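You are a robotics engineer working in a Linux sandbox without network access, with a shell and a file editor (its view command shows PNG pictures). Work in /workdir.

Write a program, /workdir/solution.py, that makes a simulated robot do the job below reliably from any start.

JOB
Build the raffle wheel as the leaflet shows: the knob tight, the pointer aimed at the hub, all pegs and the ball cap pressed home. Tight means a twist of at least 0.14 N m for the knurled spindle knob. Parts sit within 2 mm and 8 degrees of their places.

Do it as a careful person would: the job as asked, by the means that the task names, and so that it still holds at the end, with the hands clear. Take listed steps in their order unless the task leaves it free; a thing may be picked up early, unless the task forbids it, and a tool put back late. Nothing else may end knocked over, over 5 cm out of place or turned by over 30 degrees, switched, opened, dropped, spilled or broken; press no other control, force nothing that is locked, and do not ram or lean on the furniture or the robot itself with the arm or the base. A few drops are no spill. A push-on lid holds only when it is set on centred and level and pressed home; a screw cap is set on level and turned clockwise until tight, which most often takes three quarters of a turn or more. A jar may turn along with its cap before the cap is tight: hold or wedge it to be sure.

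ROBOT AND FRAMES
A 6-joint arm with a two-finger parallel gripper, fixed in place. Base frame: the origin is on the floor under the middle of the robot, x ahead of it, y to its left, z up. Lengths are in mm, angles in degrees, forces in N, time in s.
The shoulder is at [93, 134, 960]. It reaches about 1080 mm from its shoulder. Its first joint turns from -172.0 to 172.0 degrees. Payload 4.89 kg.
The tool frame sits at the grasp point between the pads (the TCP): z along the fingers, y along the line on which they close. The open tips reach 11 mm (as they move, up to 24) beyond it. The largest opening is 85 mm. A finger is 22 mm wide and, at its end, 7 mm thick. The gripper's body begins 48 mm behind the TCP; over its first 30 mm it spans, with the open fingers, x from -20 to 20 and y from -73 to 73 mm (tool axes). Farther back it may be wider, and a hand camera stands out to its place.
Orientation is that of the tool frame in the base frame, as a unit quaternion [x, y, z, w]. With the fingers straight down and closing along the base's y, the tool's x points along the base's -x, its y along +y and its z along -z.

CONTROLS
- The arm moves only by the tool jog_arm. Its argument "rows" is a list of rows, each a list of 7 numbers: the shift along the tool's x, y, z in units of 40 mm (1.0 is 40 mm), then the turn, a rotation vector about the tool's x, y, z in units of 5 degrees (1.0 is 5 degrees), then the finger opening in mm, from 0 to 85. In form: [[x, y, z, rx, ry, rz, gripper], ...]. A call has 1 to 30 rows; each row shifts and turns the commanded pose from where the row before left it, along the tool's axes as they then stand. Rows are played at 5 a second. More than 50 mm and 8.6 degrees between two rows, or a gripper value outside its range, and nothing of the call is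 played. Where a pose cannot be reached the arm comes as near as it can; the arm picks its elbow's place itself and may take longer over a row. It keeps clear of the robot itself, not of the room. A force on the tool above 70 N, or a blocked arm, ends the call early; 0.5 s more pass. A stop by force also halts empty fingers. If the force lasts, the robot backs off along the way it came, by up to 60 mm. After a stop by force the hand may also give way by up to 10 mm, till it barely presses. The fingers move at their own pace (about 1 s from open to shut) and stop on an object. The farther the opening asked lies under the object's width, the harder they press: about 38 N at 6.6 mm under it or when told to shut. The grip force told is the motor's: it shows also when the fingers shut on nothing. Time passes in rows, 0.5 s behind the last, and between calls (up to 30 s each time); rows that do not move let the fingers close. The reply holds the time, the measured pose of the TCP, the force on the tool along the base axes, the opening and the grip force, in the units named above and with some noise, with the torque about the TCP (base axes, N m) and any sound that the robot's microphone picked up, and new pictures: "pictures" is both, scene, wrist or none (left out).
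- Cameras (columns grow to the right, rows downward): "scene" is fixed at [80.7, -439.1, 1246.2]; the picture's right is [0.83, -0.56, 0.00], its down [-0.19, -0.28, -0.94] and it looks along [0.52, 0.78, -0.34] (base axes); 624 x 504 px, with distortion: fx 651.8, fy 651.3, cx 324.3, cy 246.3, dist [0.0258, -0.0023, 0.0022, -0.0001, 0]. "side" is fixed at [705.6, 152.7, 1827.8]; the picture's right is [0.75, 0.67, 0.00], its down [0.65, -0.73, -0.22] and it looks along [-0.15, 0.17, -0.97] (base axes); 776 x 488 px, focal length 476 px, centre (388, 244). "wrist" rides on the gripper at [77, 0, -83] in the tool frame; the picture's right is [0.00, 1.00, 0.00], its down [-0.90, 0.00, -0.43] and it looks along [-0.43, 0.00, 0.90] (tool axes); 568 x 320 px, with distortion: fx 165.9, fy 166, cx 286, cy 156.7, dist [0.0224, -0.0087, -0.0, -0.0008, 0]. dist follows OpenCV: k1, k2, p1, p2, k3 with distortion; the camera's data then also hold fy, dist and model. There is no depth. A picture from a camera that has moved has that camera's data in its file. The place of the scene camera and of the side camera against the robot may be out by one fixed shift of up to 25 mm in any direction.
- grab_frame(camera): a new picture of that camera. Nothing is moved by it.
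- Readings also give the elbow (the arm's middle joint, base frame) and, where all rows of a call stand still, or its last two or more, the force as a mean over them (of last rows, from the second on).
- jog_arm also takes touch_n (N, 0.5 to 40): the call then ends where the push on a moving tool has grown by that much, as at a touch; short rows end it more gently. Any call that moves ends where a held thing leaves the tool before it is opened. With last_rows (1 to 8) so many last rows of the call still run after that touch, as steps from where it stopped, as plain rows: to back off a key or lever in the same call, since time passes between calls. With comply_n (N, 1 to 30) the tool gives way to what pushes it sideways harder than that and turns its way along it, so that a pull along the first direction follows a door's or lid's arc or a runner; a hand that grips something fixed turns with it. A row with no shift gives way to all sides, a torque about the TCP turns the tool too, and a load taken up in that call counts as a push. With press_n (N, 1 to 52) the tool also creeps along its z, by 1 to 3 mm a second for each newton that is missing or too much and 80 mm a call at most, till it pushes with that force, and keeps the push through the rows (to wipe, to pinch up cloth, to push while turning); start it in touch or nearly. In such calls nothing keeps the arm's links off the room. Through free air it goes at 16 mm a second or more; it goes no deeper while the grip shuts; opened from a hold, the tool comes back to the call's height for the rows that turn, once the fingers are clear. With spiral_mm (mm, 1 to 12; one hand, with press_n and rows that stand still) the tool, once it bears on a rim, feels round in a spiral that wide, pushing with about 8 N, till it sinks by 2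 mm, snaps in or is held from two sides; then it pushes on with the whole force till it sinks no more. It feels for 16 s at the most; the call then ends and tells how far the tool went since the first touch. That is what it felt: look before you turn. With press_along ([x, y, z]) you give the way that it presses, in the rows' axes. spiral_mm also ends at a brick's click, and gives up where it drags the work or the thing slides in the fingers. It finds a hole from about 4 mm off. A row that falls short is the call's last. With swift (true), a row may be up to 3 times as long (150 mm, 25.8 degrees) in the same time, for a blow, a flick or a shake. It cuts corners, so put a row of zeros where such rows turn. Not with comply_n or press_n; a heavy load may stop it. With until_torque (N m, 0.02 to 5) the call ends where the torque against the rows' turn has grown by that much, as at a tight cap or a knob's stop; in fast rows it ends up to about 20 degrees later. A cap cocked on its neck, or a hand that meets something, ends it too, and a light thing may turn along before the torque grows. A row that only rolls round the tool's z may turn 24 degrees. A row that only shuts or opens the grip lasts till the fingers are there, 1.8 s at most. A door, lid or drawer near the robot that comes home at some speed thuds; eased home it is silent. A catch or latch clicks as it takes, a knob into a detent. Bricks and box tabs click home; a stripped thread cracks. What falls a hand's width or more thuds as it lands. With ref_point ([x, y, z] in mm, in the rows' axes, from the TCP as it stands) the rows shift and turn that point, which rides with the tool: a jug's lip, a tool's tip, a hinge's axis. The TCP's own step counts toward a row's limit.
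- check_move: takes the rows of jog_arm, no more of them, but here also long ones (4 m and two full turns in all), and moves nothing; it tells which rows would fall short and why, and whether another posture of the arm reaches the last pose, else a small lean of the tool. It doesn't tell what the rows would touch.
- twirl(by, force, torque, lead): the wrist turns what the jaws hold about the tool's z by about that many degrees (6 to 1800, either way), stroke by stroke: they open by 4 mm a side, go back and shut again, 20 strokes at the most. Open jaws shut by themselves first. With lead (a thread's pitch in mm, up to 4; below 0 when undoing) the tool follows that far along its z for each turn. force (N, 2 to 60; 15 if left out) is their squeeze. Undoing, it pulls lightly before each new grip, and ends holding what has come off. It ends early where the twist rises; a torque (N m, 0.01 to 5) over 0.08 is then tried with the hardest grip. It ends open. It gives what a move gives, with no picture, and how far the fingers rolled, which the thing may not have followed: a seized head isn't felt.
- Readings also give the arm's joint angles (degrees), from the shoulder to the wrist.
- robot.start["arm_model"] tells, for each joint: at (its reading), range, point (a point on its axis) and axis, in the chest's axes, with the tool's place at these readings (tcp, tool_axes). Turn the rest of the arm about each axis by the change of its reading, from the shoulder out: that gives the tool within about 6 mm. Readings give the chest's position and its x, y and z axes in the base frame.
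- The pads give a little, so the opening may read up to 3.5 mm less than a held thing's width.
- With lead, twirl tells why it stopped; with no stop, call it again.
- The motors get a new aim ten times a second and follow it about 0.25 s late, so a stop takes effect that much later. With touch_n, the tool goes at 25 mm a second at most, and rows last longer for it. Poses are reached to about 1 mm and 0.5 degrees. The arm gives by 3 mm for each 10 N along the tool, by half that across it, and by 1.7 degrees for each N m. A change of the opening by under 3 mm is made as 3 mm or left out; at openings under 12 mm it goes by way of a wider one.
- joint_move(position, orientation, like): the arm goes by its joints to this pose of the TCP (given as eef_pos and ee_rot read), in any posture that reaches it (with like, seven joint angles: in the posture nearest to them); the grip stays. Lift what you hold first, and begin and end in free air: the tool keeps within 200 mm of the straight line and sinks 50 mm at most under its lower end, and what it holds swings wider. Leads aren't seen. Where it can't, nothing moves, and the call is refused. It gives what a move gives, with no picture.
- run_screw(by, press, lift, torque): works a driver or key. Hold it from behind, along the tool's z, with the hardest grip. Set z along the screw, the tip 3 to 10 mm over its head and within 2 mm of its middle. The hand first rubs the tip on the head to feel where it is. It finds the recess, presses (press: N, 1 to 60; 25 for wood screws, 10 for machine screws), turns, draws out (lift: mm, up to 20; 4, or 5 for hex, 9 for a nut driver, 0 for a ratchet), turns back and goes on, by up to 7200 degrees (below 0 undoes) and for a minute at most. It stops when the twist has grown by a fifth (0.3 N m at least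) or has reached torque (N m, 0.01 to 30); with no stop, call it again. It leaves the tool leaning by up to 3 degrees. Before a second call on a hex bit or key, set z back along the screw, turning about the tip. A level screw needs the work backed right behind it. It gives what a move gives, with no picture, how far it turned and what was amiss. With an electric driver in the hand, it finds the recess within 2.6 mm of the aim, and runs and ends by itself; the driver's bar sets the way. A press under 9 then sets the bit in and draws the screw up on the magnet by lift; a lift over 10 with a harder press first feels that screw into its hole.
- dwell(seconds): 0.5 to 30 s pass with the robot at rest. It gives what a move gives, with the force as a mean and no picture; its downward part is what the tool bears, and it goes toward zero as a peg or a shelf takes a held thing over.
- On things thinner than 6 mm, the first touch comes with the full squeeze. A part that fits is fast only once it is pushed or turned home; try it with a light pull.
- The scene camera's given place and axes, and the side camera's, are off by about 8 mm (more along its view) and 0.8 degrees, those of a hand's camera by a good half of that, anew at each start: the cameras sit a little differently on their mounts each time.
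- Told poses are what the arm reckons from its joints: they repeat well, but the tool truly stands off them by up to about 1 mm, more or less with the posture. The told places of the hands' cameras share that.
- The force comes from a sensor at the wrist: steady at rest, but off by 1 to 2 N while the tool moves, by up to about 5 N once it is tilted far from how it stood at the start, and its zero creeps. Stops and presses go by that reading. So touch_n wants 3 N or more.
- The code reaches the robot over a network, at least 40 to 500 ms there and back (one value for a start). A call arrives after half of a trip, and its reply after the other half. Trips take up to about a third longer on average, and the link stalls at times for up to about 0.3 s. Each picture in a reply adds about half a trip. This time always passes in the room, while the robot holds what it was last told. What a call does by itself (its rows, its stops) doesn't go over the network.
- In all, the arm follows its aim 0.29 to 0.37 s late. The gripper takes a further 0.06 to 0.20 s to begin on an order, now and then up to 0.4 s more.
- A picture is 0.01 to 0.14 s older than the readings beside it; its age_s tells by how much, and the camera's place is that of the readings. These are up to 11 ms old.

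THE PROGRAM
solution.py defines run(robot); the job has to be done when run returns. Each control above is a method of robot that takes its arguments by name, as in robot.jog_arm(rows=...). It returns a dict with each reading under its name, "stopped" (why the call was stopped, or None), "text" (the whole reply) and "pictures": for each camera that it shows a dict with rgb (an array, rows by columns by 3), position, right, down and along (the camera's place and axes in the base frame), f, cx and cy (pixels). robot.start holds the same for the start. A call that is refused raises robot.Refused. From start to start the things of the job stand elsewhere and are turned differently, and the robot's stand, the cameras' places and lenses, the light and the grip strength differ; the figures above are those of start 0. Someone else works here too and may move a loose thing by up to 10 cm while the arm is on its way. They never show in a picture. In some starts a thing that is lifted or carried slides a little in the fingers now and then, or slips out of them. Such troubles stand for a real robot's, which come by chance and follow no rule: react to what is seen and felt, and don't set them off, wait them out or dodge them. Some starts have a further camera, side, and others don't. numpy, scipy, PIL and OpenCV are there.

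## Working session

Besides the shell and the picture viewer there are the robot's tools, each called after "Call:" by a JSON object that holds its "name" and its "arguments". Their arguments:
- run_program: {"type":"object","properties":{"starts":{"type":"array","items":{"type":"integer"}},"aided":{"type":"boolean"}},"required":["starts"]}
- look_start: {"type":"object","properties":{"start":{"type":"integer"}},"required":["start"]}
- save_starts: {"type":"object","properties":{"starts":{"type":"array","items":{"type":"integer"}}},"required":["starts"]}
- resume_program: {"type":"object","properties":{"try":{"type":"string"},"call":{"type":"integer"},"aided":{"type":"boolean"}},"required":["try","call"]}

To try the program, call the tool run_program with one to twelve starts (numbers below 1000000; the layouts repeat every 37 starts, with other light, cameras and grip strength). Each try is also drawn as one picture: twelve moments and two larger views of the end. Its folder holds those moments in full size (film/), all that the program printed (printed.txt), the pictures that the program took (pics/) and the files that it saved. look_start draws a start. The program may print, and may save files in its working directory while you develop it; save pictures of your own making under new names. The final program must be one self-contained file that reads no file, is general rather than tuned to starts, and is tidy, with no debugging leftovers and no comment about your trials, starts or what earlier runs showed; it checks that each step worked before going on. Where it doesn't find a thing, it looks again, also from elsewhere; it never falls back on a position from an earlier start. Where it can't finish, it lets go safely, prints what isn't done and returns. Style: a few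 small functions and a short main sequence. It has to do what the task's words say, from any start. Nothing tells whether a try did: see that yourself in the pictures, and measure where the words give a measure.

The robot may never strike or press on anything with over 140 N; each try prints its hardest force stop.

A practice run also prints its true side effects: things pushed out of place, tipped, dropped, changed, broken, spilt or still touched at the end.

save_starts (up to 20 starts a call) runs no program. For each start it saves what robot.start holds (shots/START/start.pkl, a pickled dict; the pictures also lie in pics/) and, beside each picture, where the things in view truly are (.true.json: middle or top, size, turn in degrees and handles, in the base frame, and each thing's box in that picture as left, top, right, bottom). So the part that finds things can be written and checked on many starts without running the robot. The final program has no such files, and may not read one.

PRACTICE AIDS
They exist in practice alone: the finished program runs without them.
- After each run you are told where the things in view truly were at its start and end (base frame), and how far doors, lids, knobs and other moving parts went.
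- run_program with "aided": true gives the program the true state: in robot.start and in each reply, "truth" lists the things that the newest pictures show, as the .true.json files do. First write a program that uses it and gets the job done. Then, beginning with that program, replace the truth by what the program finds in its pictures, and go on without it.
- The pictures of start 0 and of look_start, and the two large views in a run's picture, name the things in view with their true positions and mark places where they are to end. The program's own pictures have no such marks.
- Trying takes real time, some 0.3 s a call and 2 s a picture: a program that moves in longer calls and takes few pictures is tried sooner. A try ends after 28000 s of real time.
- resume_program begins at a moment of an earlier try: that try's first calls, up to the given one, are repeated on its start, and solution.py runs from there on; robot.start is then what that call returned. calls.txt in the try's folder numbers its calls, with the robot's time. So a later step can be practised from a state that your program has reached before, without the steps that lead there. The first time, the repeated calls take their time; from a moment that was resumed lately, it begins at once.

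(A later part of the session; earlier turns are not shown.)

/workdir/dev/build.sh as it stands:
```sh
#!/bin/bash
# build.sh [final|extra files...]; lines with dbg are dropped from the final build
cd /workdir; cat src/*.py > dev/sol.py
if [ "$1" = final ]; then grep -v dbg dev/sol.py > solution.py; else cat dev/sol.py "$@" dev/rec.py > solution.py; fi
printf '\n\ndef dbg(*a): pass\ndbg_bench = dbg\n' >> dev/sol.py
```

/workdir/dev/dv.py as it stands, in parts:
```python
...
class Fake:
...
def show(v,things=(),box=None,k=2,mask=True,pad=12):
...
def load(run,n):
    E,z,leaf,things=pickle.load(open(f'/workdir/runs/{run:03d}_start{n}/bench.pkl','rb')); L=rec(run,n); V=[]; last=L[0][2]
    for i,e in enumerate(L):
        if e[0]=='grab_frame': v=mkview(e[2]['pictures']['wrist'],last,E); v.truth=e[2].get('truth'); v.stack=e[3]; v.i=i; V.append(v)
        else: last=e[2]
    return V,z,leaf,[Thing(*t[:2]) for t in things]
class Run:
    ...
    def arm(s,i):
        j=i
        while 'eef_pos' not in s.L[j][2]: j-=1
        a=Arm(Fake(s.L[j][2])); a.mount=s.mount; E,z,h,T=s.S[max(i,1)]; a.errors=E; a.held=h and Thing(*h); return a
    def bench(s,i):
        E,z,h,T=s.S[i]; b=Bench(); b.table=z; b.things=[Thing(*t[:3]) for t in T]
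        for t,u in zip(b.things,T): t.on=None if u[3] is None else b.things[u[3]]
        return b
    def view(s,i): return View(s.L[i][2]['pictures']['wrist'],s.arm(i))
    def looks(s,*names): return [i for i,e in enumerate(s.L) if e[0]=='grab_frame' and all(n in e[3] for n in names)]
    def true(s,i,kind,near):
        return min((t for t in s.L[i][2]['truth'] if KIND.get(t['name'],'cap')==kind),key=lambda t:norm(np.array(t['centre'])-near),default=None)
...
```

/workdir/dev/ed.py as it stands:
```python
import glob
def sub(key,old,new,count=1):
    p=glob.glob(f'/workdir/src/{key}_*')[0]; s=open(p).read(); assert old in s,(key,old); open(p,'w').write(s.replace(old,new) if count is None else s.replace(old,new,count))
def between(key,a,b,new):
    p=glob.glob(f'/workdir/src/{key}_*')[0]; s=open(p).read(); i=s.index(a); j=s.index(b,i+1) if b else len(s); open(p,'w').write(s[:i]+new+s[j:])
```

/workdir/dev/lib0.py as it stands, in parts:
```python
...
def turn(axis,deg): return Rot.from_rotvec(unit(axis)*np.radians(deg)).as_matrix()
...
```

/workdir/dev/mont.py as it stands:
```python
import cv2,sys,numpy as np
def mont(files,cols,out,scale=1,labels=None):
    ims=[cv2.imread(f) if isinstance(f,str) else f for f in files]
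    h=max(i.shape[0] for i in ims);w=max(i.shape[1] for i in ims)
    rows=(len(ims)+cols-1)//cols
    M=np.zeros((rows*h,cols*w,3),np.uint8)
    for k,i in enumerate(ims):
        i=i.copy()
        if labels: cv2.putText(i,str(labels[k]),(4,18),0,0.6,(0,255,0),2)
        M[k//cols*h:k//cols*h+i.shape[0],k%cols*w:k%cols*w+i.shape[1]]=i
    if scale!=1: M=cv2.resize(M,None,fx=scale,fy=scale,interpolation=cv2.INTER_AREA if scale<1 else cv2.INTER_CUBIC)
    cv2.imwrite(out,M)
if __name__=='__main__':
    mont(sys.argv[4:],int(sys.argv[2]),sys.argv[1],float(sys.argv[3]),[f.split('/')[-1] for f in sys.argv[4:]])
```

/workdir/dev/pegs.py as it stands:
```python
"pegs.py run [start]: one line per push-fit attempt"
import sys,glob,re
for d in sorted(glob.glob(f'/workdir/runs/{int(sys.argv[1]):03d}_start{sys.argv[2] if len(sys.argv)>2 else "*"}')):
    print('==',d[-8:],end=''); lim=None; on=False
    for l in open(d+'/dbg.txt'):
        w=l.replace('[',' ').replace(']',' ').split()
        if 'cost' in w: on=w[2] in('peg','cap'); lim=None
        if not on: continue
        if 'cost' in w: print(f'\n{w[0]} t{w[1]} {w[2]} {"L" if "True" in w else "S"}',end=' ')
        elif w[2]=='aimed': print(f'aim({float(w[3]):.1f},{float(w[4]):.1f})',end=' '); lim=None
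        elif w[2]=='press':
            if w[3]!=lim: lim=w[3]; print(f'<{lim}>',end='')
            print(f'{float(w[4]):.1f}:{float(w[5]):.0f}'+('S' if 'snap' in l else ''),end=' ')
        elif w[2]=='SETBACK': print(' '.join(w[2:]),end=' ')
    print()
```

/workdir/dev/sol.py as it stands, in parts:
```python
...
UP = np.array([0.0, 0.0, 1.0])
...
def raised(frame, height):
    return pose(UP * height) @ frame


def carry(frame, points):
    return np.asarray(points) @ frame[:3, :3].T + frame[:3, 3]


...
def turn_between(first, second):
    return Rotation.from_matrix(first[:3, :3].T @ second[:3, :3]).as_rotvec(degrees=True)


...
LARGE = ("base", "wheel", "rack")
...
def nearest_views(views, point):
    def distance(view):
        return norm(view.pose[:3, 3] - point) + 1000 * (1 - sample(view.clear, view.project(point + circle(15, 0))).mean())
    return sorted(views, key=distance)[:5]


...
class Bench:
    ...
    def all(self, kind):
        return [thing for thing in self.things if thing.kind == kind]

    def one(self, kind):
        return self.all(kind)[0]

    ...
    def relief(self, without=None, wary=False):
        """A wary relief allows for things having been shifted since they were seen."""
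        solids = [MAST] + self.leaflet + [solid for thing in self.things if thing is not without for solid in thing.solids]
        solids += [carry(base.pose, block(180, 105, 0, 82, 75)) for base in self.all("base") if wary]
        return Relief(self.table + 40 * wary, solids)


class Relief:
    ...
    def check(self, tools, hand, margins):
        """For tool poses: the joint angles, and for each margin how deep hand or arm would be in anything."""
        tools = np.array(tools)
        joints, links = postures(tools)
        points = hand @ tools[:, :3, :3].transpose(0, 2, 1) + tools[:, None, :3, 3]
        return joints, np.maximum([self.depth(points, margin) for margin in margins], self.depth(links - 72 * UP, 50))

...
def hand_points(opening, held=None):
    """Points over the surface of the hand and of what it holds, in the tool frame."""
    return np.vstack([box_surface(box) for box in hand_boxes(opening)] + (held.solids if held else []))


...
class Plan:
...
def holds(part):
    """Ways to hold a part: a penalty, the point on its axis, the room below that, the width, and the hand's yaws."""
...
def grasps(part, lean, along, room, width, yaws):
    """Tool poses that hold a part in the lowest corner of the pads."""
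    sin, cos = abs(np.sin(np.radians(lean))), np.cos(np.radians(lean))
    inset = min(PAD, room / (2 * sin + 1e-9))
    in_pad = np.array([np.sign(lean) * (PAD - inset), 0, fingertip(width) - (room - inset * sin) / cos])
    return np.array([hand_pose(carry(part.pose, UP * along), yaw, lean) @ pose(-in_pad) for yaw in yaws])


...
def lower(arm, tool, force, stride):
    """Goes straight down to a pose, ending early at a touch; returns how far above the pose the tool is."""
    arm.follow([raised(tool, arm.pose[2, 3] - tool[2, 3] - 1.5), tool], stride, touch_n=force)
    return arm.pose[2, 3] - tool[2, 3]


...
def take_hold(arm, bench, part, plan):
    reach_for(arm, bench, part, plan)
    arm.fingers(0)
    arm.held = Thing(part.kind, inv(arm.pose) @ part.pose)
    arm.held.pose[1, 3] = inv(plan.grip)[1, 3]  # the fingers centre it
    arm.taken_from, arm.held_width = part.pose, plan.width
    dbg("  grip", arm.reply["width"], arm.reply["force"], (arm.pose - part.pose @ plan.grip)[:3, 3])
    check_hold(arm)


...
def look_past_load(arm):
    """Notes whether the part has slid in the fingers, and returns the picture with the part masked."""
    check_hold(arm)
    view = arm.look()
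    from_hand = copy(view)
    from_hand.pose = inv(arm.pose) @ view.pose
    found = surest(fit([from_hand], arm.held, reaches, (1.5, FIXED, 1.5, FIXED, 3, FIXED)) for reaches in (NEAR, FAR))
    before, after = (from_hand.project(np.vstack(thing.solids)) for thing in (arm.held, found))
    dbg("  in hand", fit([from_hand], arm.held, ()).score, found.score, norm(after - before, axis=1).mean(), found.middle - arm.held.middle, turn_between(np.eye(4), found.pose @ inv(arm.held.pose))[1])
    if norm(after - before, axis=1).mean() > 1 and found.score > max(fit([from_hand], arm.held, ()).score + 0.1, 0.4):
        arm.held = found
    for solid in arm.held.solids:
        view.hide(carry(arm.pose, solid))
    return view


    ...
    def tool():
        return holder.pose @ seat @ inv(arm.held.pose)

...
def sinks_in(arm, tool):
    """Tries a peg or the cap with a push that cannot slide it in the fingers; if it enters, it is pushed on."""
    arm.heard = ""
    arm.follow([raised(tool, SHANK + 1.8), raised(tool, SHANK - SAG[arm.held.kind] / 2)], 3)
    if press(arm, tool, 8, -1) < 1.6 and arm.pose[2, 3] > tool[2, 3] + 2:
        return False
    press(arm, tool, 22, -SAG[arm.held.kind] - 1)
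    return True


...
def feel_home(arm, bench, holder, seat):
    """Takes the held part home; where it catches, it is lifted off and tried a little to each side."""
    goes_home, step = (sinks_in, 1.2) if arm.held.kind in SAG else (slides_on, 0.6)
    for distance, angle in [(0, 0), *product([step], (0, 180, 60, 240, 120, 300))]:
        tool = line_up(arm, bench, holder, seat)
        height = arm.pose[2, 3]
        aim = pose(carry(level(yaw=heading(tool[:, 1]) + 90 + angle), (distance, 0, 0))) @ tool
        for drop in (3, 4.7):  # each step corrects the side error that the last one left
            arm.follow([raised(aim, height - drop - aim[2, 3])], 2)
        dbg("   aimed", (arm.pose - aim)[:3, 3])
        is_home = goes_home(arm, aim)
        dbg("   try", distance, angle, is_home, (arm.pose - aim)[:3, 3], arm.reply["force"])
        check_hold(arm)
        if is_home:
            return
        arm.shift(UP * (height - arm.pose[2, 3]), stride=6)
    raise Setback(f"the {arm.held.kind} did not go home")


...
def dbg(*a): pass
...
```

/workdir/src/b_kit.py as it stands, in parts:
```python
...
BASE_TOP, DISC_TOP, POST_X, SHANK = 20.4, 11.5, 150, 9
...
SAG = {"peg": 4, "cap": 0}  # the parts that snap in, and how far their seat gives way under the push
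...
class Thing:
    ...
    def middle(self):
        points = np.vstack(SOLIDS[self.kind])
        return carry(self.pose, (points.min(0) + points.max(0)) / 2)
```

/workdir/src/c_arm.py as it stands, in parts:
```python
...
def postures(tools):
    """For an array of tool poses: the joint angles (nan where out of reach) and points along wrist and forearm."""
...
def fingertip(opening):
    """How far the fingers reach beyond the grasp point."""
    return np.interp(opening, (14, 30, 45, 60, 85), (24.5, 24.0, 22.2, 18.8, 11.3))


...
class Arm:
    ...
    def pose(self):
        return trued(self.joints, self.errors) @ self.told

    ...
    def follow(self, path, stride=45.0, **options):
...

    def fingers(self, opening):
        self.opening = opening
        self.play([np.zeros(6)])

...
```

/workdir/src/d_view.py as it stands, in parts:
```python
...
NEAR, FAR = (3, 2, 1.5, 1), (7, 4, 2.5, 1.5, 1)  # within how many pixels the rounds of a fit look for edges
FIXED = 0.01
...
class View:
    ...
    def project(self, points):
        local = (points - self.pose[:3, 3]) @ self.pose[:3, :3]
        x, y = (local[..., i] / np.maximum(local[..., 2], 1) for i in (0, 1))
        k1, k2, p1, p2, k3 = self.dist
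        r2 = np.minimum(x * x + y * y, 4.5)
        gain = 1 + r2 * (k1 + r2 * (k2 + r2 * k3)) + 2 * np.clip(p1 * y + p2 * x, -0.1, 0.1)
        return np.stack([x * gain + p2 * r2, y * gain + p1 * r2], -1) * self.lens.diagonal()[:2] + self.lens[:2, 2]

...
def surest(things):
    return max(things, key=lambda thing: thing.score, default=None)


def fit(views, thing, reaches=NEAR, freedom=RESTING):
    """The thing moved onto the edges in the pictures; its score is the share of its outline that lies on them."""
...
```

```bash
cd /workdir
cat > /tmp/v10.py <<'E'
import sys; sys.path.insert(0,'/workdir/dev')
from dv import *
R=Run(17,117); C=None
for i,e in enumerate(R.L):
    if e[0]!='jog_arm': continue
    T=Arm(Fake(e[2])).told
    if C is None: C=T; continue
    C0=C
    for r in e[1]['rows']: C=C@pose(np.array(r[:3])*40,np.array(r[3:6])*5)
    if e[2]['stopped']: C=T
    if 56<=i<=66 or 116<=i<=127 or 278<=i<=287: print(i,e[3][-3][:9].ljust(9),len(e[1]['rows']),'cmd',(C-C0)[:3,3],C[:3,:3]@turn_between(C0,C),'res',(T-C)[:3,3],C[:3,:3]@turn_between(C,T),e[2]['time_s'],e[2]['force'], (e[2]['stopped'] or '')[:10])
E
python /tmp/v10.py | sed 's/  */ /g'
```

```text
57 travel 18 cmd [257.81 215.04 95.22] [-23.65 -87.72 -21.44] res [ 0.11 -0.17 -1.62] [-0. 0.05 -0.16] 716.5 [5.3, 1.6, -0.5] 
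59 travel 2 cmd [ 40.17 -18.22 -37.43] [ 0.21 0.03 -0.18] res [ 0.24 -1.05 -1.59] [-0.21 0.02 0.02] 718.4 [4.4, 2.4, -0.8] 
60 travel 3 cmd [-0.22 0.8 -6.05] [ 0.21 0.03 -0.18] res [ 0.66 -0.55 -1.04] [-0.42 -0.01 0.2 ] 720.0 [5.0, 2.4, -0.6] 
62 feel_home 2 cmd [-0.6 -0.6 -3.01] [ 0.35 -0.03 -0.17] res [ 0.26 -0.35 -1.33] [-0.26 0.26 -0.07] 721.9 [5.5, 1.9, -0.9] 
63 feel_home 1 cmd [ 0.41 -0.21 -1.4 ] [-0.16 -0.27 0.27] res [ 0.05 -1.24 -1.63] [-0.39 -0.04 -0.03] 723.0 [4.9, 1.7, -1.1] 
64 sinks_in 3 cmd [ 0.2 0.93 -5.33] [ 0.12 0.3 -0.04] res [ 0.45 -0.86 -1.9 ] [-0.07 0.19 -0.11] 724.5 [4.8, 1.5, -0.7] 
65 shift 1 cmd [ 0.01 0.01 -2.25] [0. 0. 0.] res [ 0.54 -1.07 -1.05] [-0. 0.02 -0.08] 725.7 [5.3, 1.4, 0.6] 
66 shift 1 cmd [ 0. 0. -1.92] [0. 0. 0.] res [ 0.24 -1.17 -0.83] [-0.17 -0.05 -0.01] 726.8 [5.4, 0.8, 0.6] 
117 travel 2 cmd [ -0.1 -38.72 -38.09] [-1.81 -1.03 0.49] res [ 0.35 -1.41 -1.64] [-0.31 0.25 -0.1 ] 797.8 [3.1, 1.9, -1.0] 
118 travel 3 cmd [-0.1 -0.05 -6.02] [ 0.05 -0.36 0.1 ] res [ 0.25 -1.05 -1.31] [-0.21 0.11 -0.22] 799.3 [3.3, 1.7, -0.7] 
120 feel_home 2 cmd [-0.03 -0.28 -3. ] [-0.15 0.19 0.05] res [ 0.68 -1.48 -1.11] [-0.07 -0.08 -0.27] 801.2 [3.2, 1.7, -0.9] 
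121 feel_home 1 cmd [-0.44 0.41 -1.9 ] [-0.15 0.19 0.05] res [-0.38 -1.19 -1.21] [-0.06 0.22 -0.29] 802.4 [3.4, 1.1, -0.7] 
122 sinks_in 3 cmd [ 1.1 -0.27 -5.71] [-0.01 -0.3 0.02] res [ 0.52 -1.12 -0.61] [-0.28 0.01 -0.02] 803.9 [3.5, 1.2, -0.2] 
123 shift 1 cmd [ 0. 0.01 -2.25] [0. 0. 0.] res [ 0.32 -1.23 -0.06] [-0.33 -0.08 -0.01] 805.0 [2.9, 0.4, 3.3] 
124 shift 1 cmd [-0. 0.01 -1.37] [0. 0. 0.] res [ 0.12 -1.14 1.12] [-0.35 -0.11 -0.06] 806.2 [2.5, 0.0, 5.6] 
125 shift 1 cmd [-0. 0.01 -1.1 ] [0. 0. 0.] res [-0.08 -1.05 1.92] [-0.35 -0.11 -0.06] 807.4 [1.9, -0.6, 7.4] 
126 shift 1 cmd [-0. 0.01 -1.1 ] [0. 0. 0.] res [-0.38 -1.06 3.22] [-0.35 -0.11 -0.06] 808.5 [2.1, -0.3, 7.5] 
127 shift 1 cmd [-0. 0.01 -1.1 ] [0. 0. 0.] res [-0.68 -1.17 1.22] [-0.38 0.07 -0.05] 809.7 [2.5, 0.1, 3.9] 
278 travel 8 cmd [-19.85 20.29 49.39] [ 0.21 0.44 -0.03] res [-1.46 -0.43 -0.82] [-0.32 0.19 0.06] 1015.6 [3.7, 1.8, -0.7] 
280 travel 2 cmd [ 19.84 -20.07 -38.34] [-0.06 -0.12 0.01] res [-1.2 -0.46 -0.68] [-0.26 0.31 0.06] 1017.5 [3.9, 2.4, -1.0] 
281 travel 3 cmd [-0.33 -0.12 -6.09] [-0.06 -0.12 0.01] res [-1.37 -0.44 -1.2 ] [-0.2 0.43 0.05] 1019.0 [3.9, 1.9, -0.7] 
283 feel_home 2 cmd [ 0.94 -1. -3. ] [-0.01 -0.1 -0.03] res [-1.31 -0.84 -1. ] [0. 0.06 0.06] 1021.1 [4.3, 2.0, -0.9] 
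284 feel_home 1 cmd [-0.08 0.39 -1.9 ] [-0.2 0.37 -0.01] res [-0.93 0.26 -0.8 ] [-0.43 -0.04 -0. ] 1022.2 [4.5, 1.9, -1.2] 
285 sinks_in 3 cmd [-0.38 -1.06 -4.93] [0.43 0.1 0.06] res [-1.45 -0.48 -0.76] [-0.39 0.05 -0.07] 1023.8 [4.4, 2.4, -0.5] 
286 shift 1 cmd [ 0. 0.02 -2.25] [0. 0. 0.] res [-1.35 -0.29 0.09] [-0.46 -0.04 0.04] 1024.9 [4.3, 2.2, 1.0] 
287 shift 1 cmd [ 0. 0.02 -1.87] [0. 0. 0.] res [-1.66 -0.01 0.36] [-0.46 -0.04 0.04] 1026.0 [4.8, 2.2, 2.9] 
```

```bash
cd /workdir
sed -n '/^\[162/,/^\[182/p' runs/017_start117/dbg.txt | sed 's/  */ /g' | cut -c1-110; cat > /tmp/v11.py <<'E'
import sys; sys.path.insert(0,'/workdir/dev')
from dv import *
R=Run(17,117); ims=[]
for i in R.looks('reach_for')[3::2]:
    v=R.view(i); b=R.bench(i+1); a=R.arm(i); p=min(b.all('peg'),key=lambda p:norm(p.middle-carry(a.pose,(0,0,20))+UP*30))
    ims.append(show(R.view(i-2),[p],box='auto',k=380,mask=False,pad=8)); ims.append(show(v,[p],box='auto',k=380,mask=False,pad=8))
    J=[j for j in R.looks('look_past_load') if j>i][:3]
    for j in J[1:]:
        a=R.arm(j); ims.append(show(R.view(j),[Thing('peg',a.pose@a.held.pose)],box='auto',k=380,mask=False,pad=8))
        t=R.true(j,'peg',a.pose[:3,3]); print(i,j,t['tilt'],t['centre']-Thing('peg',a.pose@a.held.pose).middle,a.pose[:3,2])
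cv2.imwrite('/tmp/a.png',np.vstack([np.hstack(ims[k:k+4]) for k in range(0,len(ims),4)]))
E
python /tmp/v11.py
```

```text
[162 860] peg [721.47 457.48 772.63] False cost 21.1
[164 863] refresh peg 0.91 [-0.69 1.94 0. ] [-0. -0. 0.]
[166 866] refresh peg 0.95 [-0.05 -0.31 0.04] [-0. -0. 0.]
[169 872] grip 12.0 [3.3, 1.8, -0.8] [ 0.24 -0.61 -0.25]
[171 874] in hand 0.28 0.51 0.75 [0.45 0. 0.36] -0.06
[173 878] in hand 0.15 0.57 1.47 [0.78 0. 0.82] -2.08
[173 878] refresh wheel 0.89 [-0.36 0.07 -0.13] [ 0.13 -0.02 0.52]
[176 882] in hand 0.42 0.5 0.4 [-0.21 -0. -0.23] 0.68
[176 882] refresh wheel 0.9 [ 0.03 -0.07 -0.15] [0.02 0. 0.05]
[178 885] aimed [ 0.48 0.12 12.23]
[180 888] press 8 6.03 1.6 
[181 889] press 8 5.83 4.0 
[182 890] press 8 5.63 8.3 
109 116 0 [ 0.26 -0.54 -0.61] [ 0.26 -0.43 -0.87]
109 119 2 [ 0.33  0.6  -0.06] [ 0.28 -0.45 -0.85]
138 145 0 [ 0.23 -0.61 -0.7 ] [ 0.44 -0.24 -0.86]
138 148 0 [ 0.02 -0.41 -0.15] [ 0.44 -0.25 -0.86]
166 173 0 [ 0.45 -0.55 -0.77] [ 0.13 -0.49 -0.86]
166 176 2 [ 0.03  0.77 -0.54] [ 0.15 -0.51 -0.85]
258 265 1 [ 0.33 -0.16 -0.58] [ 0.36 -0.35 -0.87]
258 268 1 [-0.07  0.47 -0.27] [ 0.37 -0.36 -0.85]
```

View /tmp/a.png

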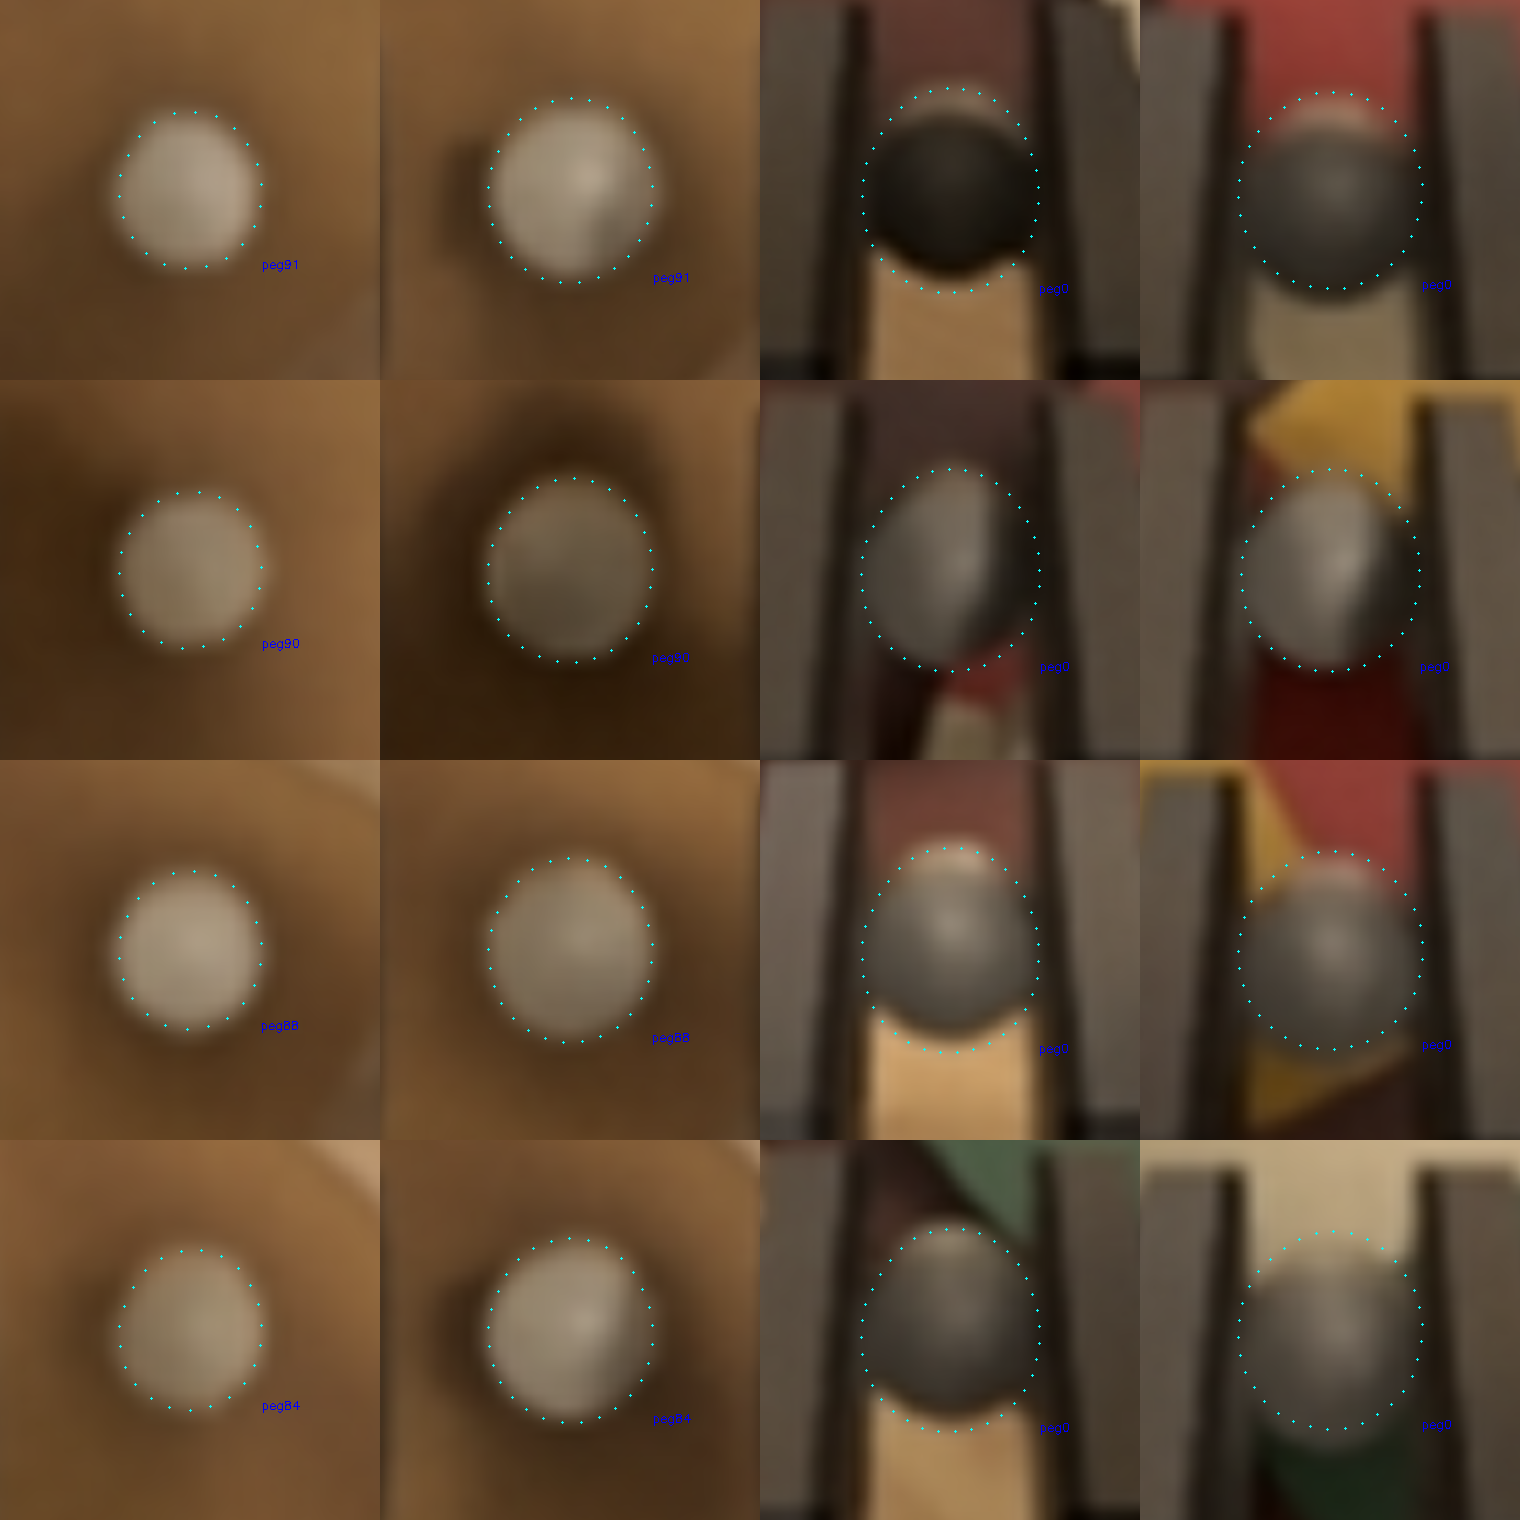

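```bash
cd /workdir && cat > /tmp/e.py <<'E'
import sys; sys.path.insert(0,'/workdir/dev')
from ed import *
sub('c','''    def fingers(self''','''    def glide(self, *goals, **options):
        """Takes the load's foot or the fingertips through poses without turning, as the wrist sticks on a slight turn."""
        tip = self.held.pose[:3, 3] if self.held else UP * fingertip(self.opening)
        return self.follow([pose(carry(goal, tip) - carry(self.pose, tip)) @ self.pose for goal in goals], **options)

    def fingers(self''')
sub('i','''    arm.follow([raised(tool, arm.pose[2, 3] - tool[2, 3] - 1.5), tool], stride, touch_n=force)''','''    arm.glide(raised(tool, arm.pose[2, 3] - tool[2, 3] - 1.5), tool, stride=stride, touch_n=force)''')
sub('i','''arm.follow([raised(tool, SHANK + 1.8), raised(tool, SHANK - SAG[arm.held.kind] / 2)], 3)''','''arm.glide(raised(tool, SHANK + 1.8), raised(tool, SHANK - SAG[arm.held.kind] / 2), stride=3)''')
sub('i','''arm.follow([raised(aim, height - drop - aim[2, 3])], 2)''','''arm.glide(raised(aim, height - drop - aim[2, 3]), stride=2)''')
sub('i','''dbg("   aimed", (arm.pose - aim)[:3, 3])''','''dbg("   aimed", ((arm.pose - aim) @ arm.held.pose)[:3, 3])''')
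sub('i','''dbg("   try", distance, angle, is_home, (arm.pose - aim)[:3, 3], arm.reply["force"])''','''dbg("   try", distance, angle, is_home, ((arm.pose - aim) @ arm.held.pose)[:3, 3], arm.reply["force"])''')
sub('i','''    arm.held = Thing(part.kind, inv(arm.pose) @ part.pose)
    arm.held.pose[1, 3] = inv(plan.grip)[1, 3]  # the fingers centre it
''','''    arm.held = Thing(part.kind, pose(turn=turn_between(arm.pose, part.pose @ plan.grip) * (0, 1, 0)) @ inv(plan.grip))
    arm.held.pose[::2, 3] = (inv(arm.pose) @ part.pose)[::2, 3]  # across the pads the fingers centre and square it
''')
between('i','''    found = surest(fit([from_hand]''','''    for solid in arm.held.solids''','''    play, least = ((1.5, FIXED, 1.5, FIXED, FIXED, FIXED), 2.2) if arm.held.kind in SAG else ((1.5, FIXED, 1.5, FIXED, 3, FIXED), 1.2)
    found = surest(fit([from_hand], arm.held, reaches, play) for reaches in (NEAR, FAR))
    before, after = (from_hand.project(np.vstack(thing.solids)) for thing in (arm.held, found))
    dbg("  in hand", fit([from_hand], arm.held, ()).score, found.score, norm(after - before, axis=1).mean(), found.middle - arm.held.middle, turn_between(np.eye(4), found.pose @ inv(arm.held.pose))[1])
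    if norm(after - before, axis=1).mean() > least and found.score > max(fit([from_hand], arm.held, ()).score + 0.1, 0.4):
        dbg("  SLID")
        arm.held = found
''')
E
python /tmp/e.py; dev/build.sh; sed -n '/^def standing_pegs/,$p' src/g_survey.py; for n in 106 108 112 113 114 116; do echo == $n; grep -B3 SETBACK runs/015_start$n/dbg.txt | grep -v "^--" | awk '{a[NR]=$0} /SETBACK/ && !/peg did not go/{for(i=NR-3;i<=NR;i++) print a[i]}' | sed 's/  */ /g' | cut -c1-130 | head -8; done
```

```text
def standing_pegs(views, holder, holes):
    """A peg for each hole, the surest first."""
    pegs = []
    for hole in holes:
        peg = Thing("peg", holder.pose @ pose(hole - SHANK * UP), on=holder)
        near = nearest_views(views, peg.middle)
        peg = fit(near, peg, (2, 1.5), SLIDING)
        pegs.append(replace(peg, score=peg.score - 0.3 * (holder.kind == "rack" and stands_out(near, peg) < 0.1)))
    dbg("standing", holder.kind, np.sort([peg.score for peg in pegs]))
    return sorted(pegs, key=lambda peg: -peg.score)


def note_threaded_part(bench, views, kind):
    """A part that slipped from the fingers may have fallen onto its pin, and even home."""
    base = bench.one("base")
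    home = base.pose @ pose(SEATS[kind])
    part = surest(fit(views, Thing(kind, raised(home, height)), NEAR, (1, 1, 5, FIXED, FIXED, 5)) for height in range(0, 50, 4))
    dbg("threaded", kind, part.score, stands_out(views, part), (part.pose - home)[:3, 3])
    if part.score > 0.55 and (kind in LARGE or stands_out(views, part) > 0.1) and apart(part.pose, home) < 4:
        is_home = part.foot < home[2, 3] + 2 and kind not in ("knob", "cap")
        bench.things = [thing for thing in bench.things if thing.kind != kind] + [replace(part, on=base if is_home else None)]


def note_loose_parts(bench, views):
    """Looks on the table, and on what stands on it, for the parts that are not accounted for."""
    large, ground = [bench.one(kind) for kind in LARGE], bench.relief()
    tops = [(bench.table, large[0].middle, 750)] + [(thing.solids[0][:, 2].max(), thing.middle, 200) for thing in large]
    for kind in ("collar", "pointer", "pillar", "knob", "washer", "cap", "peg"):  # the least mistakable first
        missing = ORDER.count(kind) - len(bench.all(kind))
        found = [thing for height, middle, reach in tops if missing
                 for thing in find(views, kind, height, ground, middle, reach, 2 if reach < 300 else 4 + 2 * missing)]
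        dbg(kind, missing, np.sort([t.score for t in found])[::-1][:missing + 2])
        for thing in sorted(found, key=lambda thing: -thing.score):
            alone = all(norm(thing.middle - other.middle) > 15 for other in bench.things)
            if alone and thing.score > 0.45 and len(bench.all(kind)) < ORDER.count(kind):
                bench.things.append(thing)


def survey(arm, bench, attempt):
    """Looks over the whole table, from other places at each attempt, and lists what is on it."""
    pegs_in, due = sum(peg.built_in for peg in bench.all("peg")), bench.steps_left()[0]
    views = sweep(arm, bench, attempt)
    locate_all(bench, views, ["base"])
    base = bench.one("base")
    close = views_round(arm, bench, base.middle, 3)
    locate_all(bench, close, ["base"])
    bench.things = [thing for thing in bench.things if thing.kind in LARGE or thing.on is base]
    if attempt and due != "peg":
        note_threaded_part(bench, close, due)
    views += close
    locate_all(bench, views, ["wheel", "rack"])
    wheel, rack = bench.one("wheel"), bench.one("rack")
    row = heading(rack.middle - base.middle) + 25 * attempt
    for thing, radius, angles in ((base, 190, (90, 230, 290)), (rack, 150, (-144, -72, 0, 72, 144))):
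        views += [look_at(arm, bench, carry(level(thing.middle, row + angle), (radius, 0, 0))) for angle in angles]
    bench.things += [peg for peg in standing_pegs(views, rack, RACK_HOLES) if peg.score > 0.45]
    bench.things += standing_pegs(views, wheel, WHEEL_HOLES)[:pegs_in]
    note_loose_parts(bench, views)
    dbg_bench(arm, bench)


== 106
[106 179] slide 5 0.59 [0.4, -0.3, -1.8]
[106 179] try 0 0 True [-0.16 -0.03 0.59] [0.4, -0.3, -1.8]
[109 182] confirm 0.66 0.8 [1.54 0.27 0. ] -0.11
[109 182] SETBACK no washer was found
[109 182] SETBACK no washer was found
[128 205] base [0.66]
[134 217] base [0.42 0.44]
[134 217] SETBACK the base was not found
== 108
[227 612] SETBACK the peg did not go home
[247 642] base [0.68]
[253 656] base [0.45]
[253 656] SETBACK the base was not found
== 112
[247 524] peg [630.96 428.77 756.08] True cost 199.15
[249 529] refresh peg 0.84 [ 0.38 0.05 -0. ] [ 0.44 0. -0. ]
[251 531] refresh peg 0.76 [ 0.08 -0.22 -0.04] [-0.18 0. -0. ]
[253 534] SETBACK the fingers met something on their way to the peg
== 113
[440 1128] stopover 226.31
[442 1159] refresh peg 0.89 [-0.46 -0.04 0. ] [ 1.52 0. -0. ]
[444 1162] refresh peg 0.77 [-0.02 -0.43 0.04] [-0.33 -0. 0. ]
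[446 1166] SETBACK the fingers met something on their way to the peg
== 114
[142 266] slide 5 45.92 [-0.5, 0.3, 0.8]
[143 268] slide 9 45.72 [-1.2, -0.1, 0.3]
[143 268] try 0.6 300 False [-0.35 -0.11 45.72] [-1.2, -0.1, 0.3]
[144 270] SETBACK the collar did not go home
[382 942] peg [ 252.72 -413.64 757.03] True cost 225.32
[384 967] refresh peg 0.59 [-1.57 0.08 -0. ] [0.92 0. 0. ]
[386 969] refresh peg 0.32 [ 0.16 -0.19 -0.02] [0.56 0. 0. ]
[386 969] SETBACK the peg is not where it was
== 116
[117 204] slide 5 0.97 [-0.2, 0.1, 4.4]
[117 204] try 0 0 True [-0.7 -0.89 0.97] [-0.2, 0.1, 4.4]
[120 208] confirm 0.62 0.19 [-0.77 -1.82 0. ] 0.03
[120 208] SETBACK the wheel was not seen in its place
[160 265] peg 3 [0.68 0.68 0.61 0.53 0.42]
[160 265] washer [ 210.78 -317.67 753.07] False cost inf
[160 265] stopover inf
[160 265] SETBACK the washer cannot be gripped
```

```bash
cd /workdir && grep -E "washer [01] " runs/015_start106/dbg.txt; cat > /tmp/v12.py <<'E'
import sys; sys.path.insert(0,'/workdir/dev')
from dv import *
R=Run(15,116); b=R.bench(161); a=R.arm(160); b.leaflet=pickle.load(open('/workdir/runs/015_start116/bench.pkl','rb'))[2]; p=b.one('washer'); rel=b.relief(without=p)
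for h in holds(p):
  for lean in (0,-15,15,30):
    T=grasps(p,lean,*h[1:]); j,d=rel.check(T,hand_points(35),(0,)); ja=postures(raised(T,70))[0]; print(lean,np.nanmin(j[:,1:3],0),np.nanmax(j[:,1:3],0),np.isfinite(j[:,0]).sum(),np.isfinite(ja[:,0]).sum(),d.min(),p.pose[2,3]-b.table,b.table)
ims=[]
for n,i in ((112,251),(113,444),(114,384),(114,386)):
    R=Run(15,n); v=R.view(i); b=R.bench(i+1); a=R.arm(i); near=[t for t in b.things if t.kind in LARGE or norm(t.middle-a.pose[:3,3])<120]
    ims.append(show(v,near,box=[184,70,384,230],k=3,mask=False))
    for j in (i+1,i+2): print(n,j,R.L[j][2]['stopped'],R.L[j][2]['force'],carry(R.arm(j).pose,hand_points(R.L[j][2]['width']))[:,2].min()-b.table,R.L[j][2]['width'],R.arm(j).pose[:3,2],R.arm(j).pose[:3,1])
cv2.imwrite('/tmp/a.png',np.vstack([np.hstack(ims[k:k+2]) for k in range(0,len(ims),2)]))
E
python /tmp/v12.py 2>&1 | grep -v -i warn | sed 's/  */ /g'
```

```text
[73 100] washer 1 [0.43 0.28]
[174 267] washer 1 [0.47 0.26 0.25]
[357 770] washer 0 []
0 [ 9.83 147.27] [ 9.83 147.27] 22 22 -1.5997986887923616 -0.00017891656136725942 750.5721211600419
-15 [ 7.99 136.38] [ 14.1 157.8] 23 23 -1.5793541845658865 -0.00017891656136725942 750.5721211600419
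15 [ 7.99 136.38] [ 14.1 157.8] 22 22 -1.5793541845658865 -0.00017891656136725942 750.5721211600419
30 [ 9.26 125.2 ] [ 25.34 158.3 ] 15 15 -1.5194139310630135 -0.00017891656136725942 750.5721211600419
112 252 stopped in row 5: the force on the tool changed by as much as was asked; the commanded pose now lies on the row's line, as far along as the tool got [0.6, -1.4, 1.9] 7.715668869606247 19.6 [ 0. -0.5 -0.86] [ 1. 0.01 -0. ]
112 253 stopped in row 5: the force on the tool changed by as much as was asked; the commanded pose now lies on the row's line, as far along as the tool got [1.0, -1.2, 1.8] 7.711182160906105 19.6 [ 0.01 -0.5 -0.87] [1. 0.01 0. ]
113 445 stopped in row 5: the force on the tool changed by as much as was asked; the commanded pose now lies on the row's line, as far along as the tool got [1.2, -0.3, 1.1] 7.605680918339999 24.5 [-0.05 0.49 -0.87] [0.99 0.11 0. ]
113 446 stopped in row 4: the force on the tool changed by as much as was asked; the commanded pose now lies on the row's line, as far along as the tool got [1.7, 0.4, 1.4] 7.161354647134658 24.5 [-0.06 0.5 -0.87] [ 0.99 0.1 -0.01]
114 385 None [0.2, -0.1, 0.1] 26.535058355572005 20.4 [ 0.43 -0.26 -0.87] [ 0.51 0.86 -0. ]
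Traceback (most recent call last):
 File "/tmp/v12.py", line 11, in <module>
 for j in (i+1,i+2): print(n,j,R.L[j][2]['stopped'],R.L[j][2]['force'],carry(R.arm(j).pose,hand_points(R.L[j][2]['width']))[:,2].min()-b.table,R.L[j][2]['width'],R.arm(j).pose[:3,2],R.arm(j).pose[:3,1])
 ~~~~~~~~~^^^^^^^^^
KeyError: 'force'
```

View /tmp/a.png

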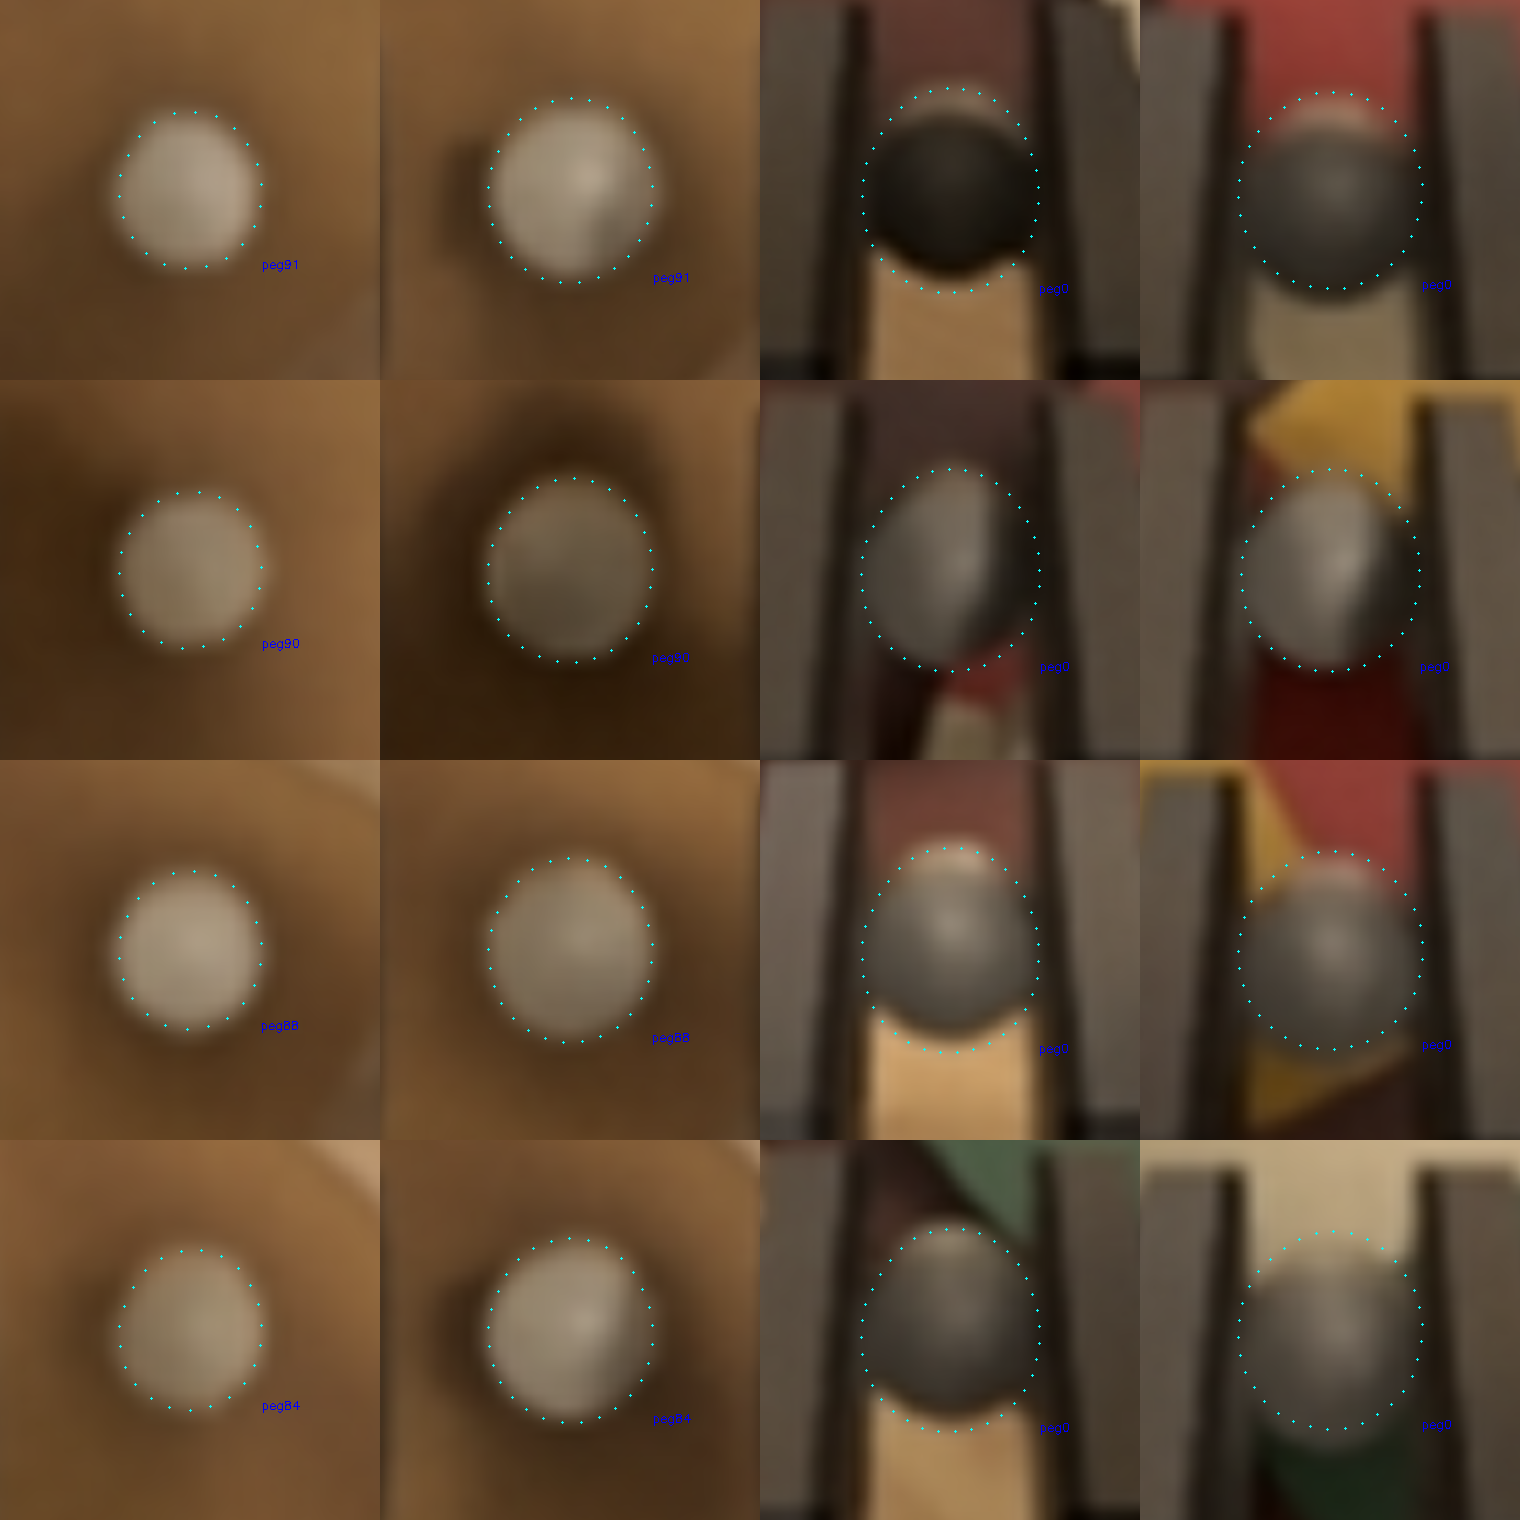

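```bash
cd /workdir && cat > /tmp/v12.py <<'E'
import sys; sys.path.insert(0,'/workdir/dev')
from dv import *
R=Run(15,116); b=R.bench(161); print([(t.kind,t.middle.round(),t.on and t.on.kind) for t in b.things if t.kind!='peg' or t.middle[2]>780])
ims=[]
for n,i in ((112,251),(113,444),(114,386)):
    R=Run(15,n); v=R.view(i); b=R.bench(i+1); a=R.arm(i); near=[t for t in b.things if t.kind in LARGE or norm(t.middle-a.pose[:3,3])<120]
    ims.append(show(v,near,box=[184,70,384,230],k=3,mask=False))
R=Run(15,106); b=R.bench(180); w=b.one('washer'); V=nearest_views([R.view(i) for i in R.looks('survey') if i<74],w.middle)
ims.append(np.vstack([np.hstack([show(v,t,box='auto',k=200,mask=False) for v in V[:3]]) for t in ([w],[replace(w,pose=w.pose)])]+[np.zeros((80,600,3),np.uint8)]))
print([round(fit([v],w).score,2) for v in V],[round(norm(v.pose[:3,3]-w.middle)) for v in V])
cv2.imwrite('/tmp/a.png',np.vstack([np.hstack(ims[k:k+2]) for k in range(0,len(ims),2)]))
E
python /tmp/v12.py 2>&1 | sed 's/  */ /g'; sed -n '/^\[120/,/^\[160 265\] washer \[/p' runs/015_start116/dbg.txt | sed 's/  */ /g'
```

```text
[('base', array([ 600., -473., 791.]), None), ('rack', array([ 309., -555., 758.]), None), ('collar', array([ 625., -474., 776.]), 'base'), ('wheel', array([ 625., -475., 799.]), 'base'), ('pointer', array([ 376., -403., 756.]), None), ('pillar', array([ 554., -299., 766.]), None), ('knob', array([ 203., -409., 761.]), None), ('washer', array([ 211., -318., 753.]), None), ('cap', array([ 236., -365., 762.]), None)]
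[np.float64(0.71), np.float64(0.62), np.float64(0.64), np.float64(0.44), np.float64(0.57)] [270, 292, 342, 364, 395]
[120 208] confirm 0.62 0.19 [-0.77 -1.82 0. ] 0.03
[120 208] SETBACK the wheel was not seen in its place
[138 232] base [0.68]
[144 245] base [0.54 0.53]
[144 245] threaded wheel 0.81 -0.03 [ 0.4 -0.6 1.65]
[144 245] wheel [0.79]
[144 245] rack [0.61]
[160 265] standing rack [-0.24 -0.15 -0.11 0.71 0.75 0.75 0.75 0.76 0.77 0.77 0.77 0.77]
[160 265] standing wheel [0.07 0.07 0.1 0.13 0.15 0.16 0.18 0.18 0.21 0.22 0.25 0.25]
[160 265] collar 0 []
[160 265] pointer 1 [0.72 0.33 0.31]
[160 265] pillar 1 [0.67 0.3 0.23]
[160 265] knob 1 [0.76 0.48 0.33]
[160 265] washer 1 [0.56 0.22]
[160 265] cap 1 [0.71 0.32 0.18]
[160 265] peg 3 [0.68 0.68 0.61 0.53 0.42]
[160 265] washer [ 210.78 -317.67 753.07] False cost inf
```

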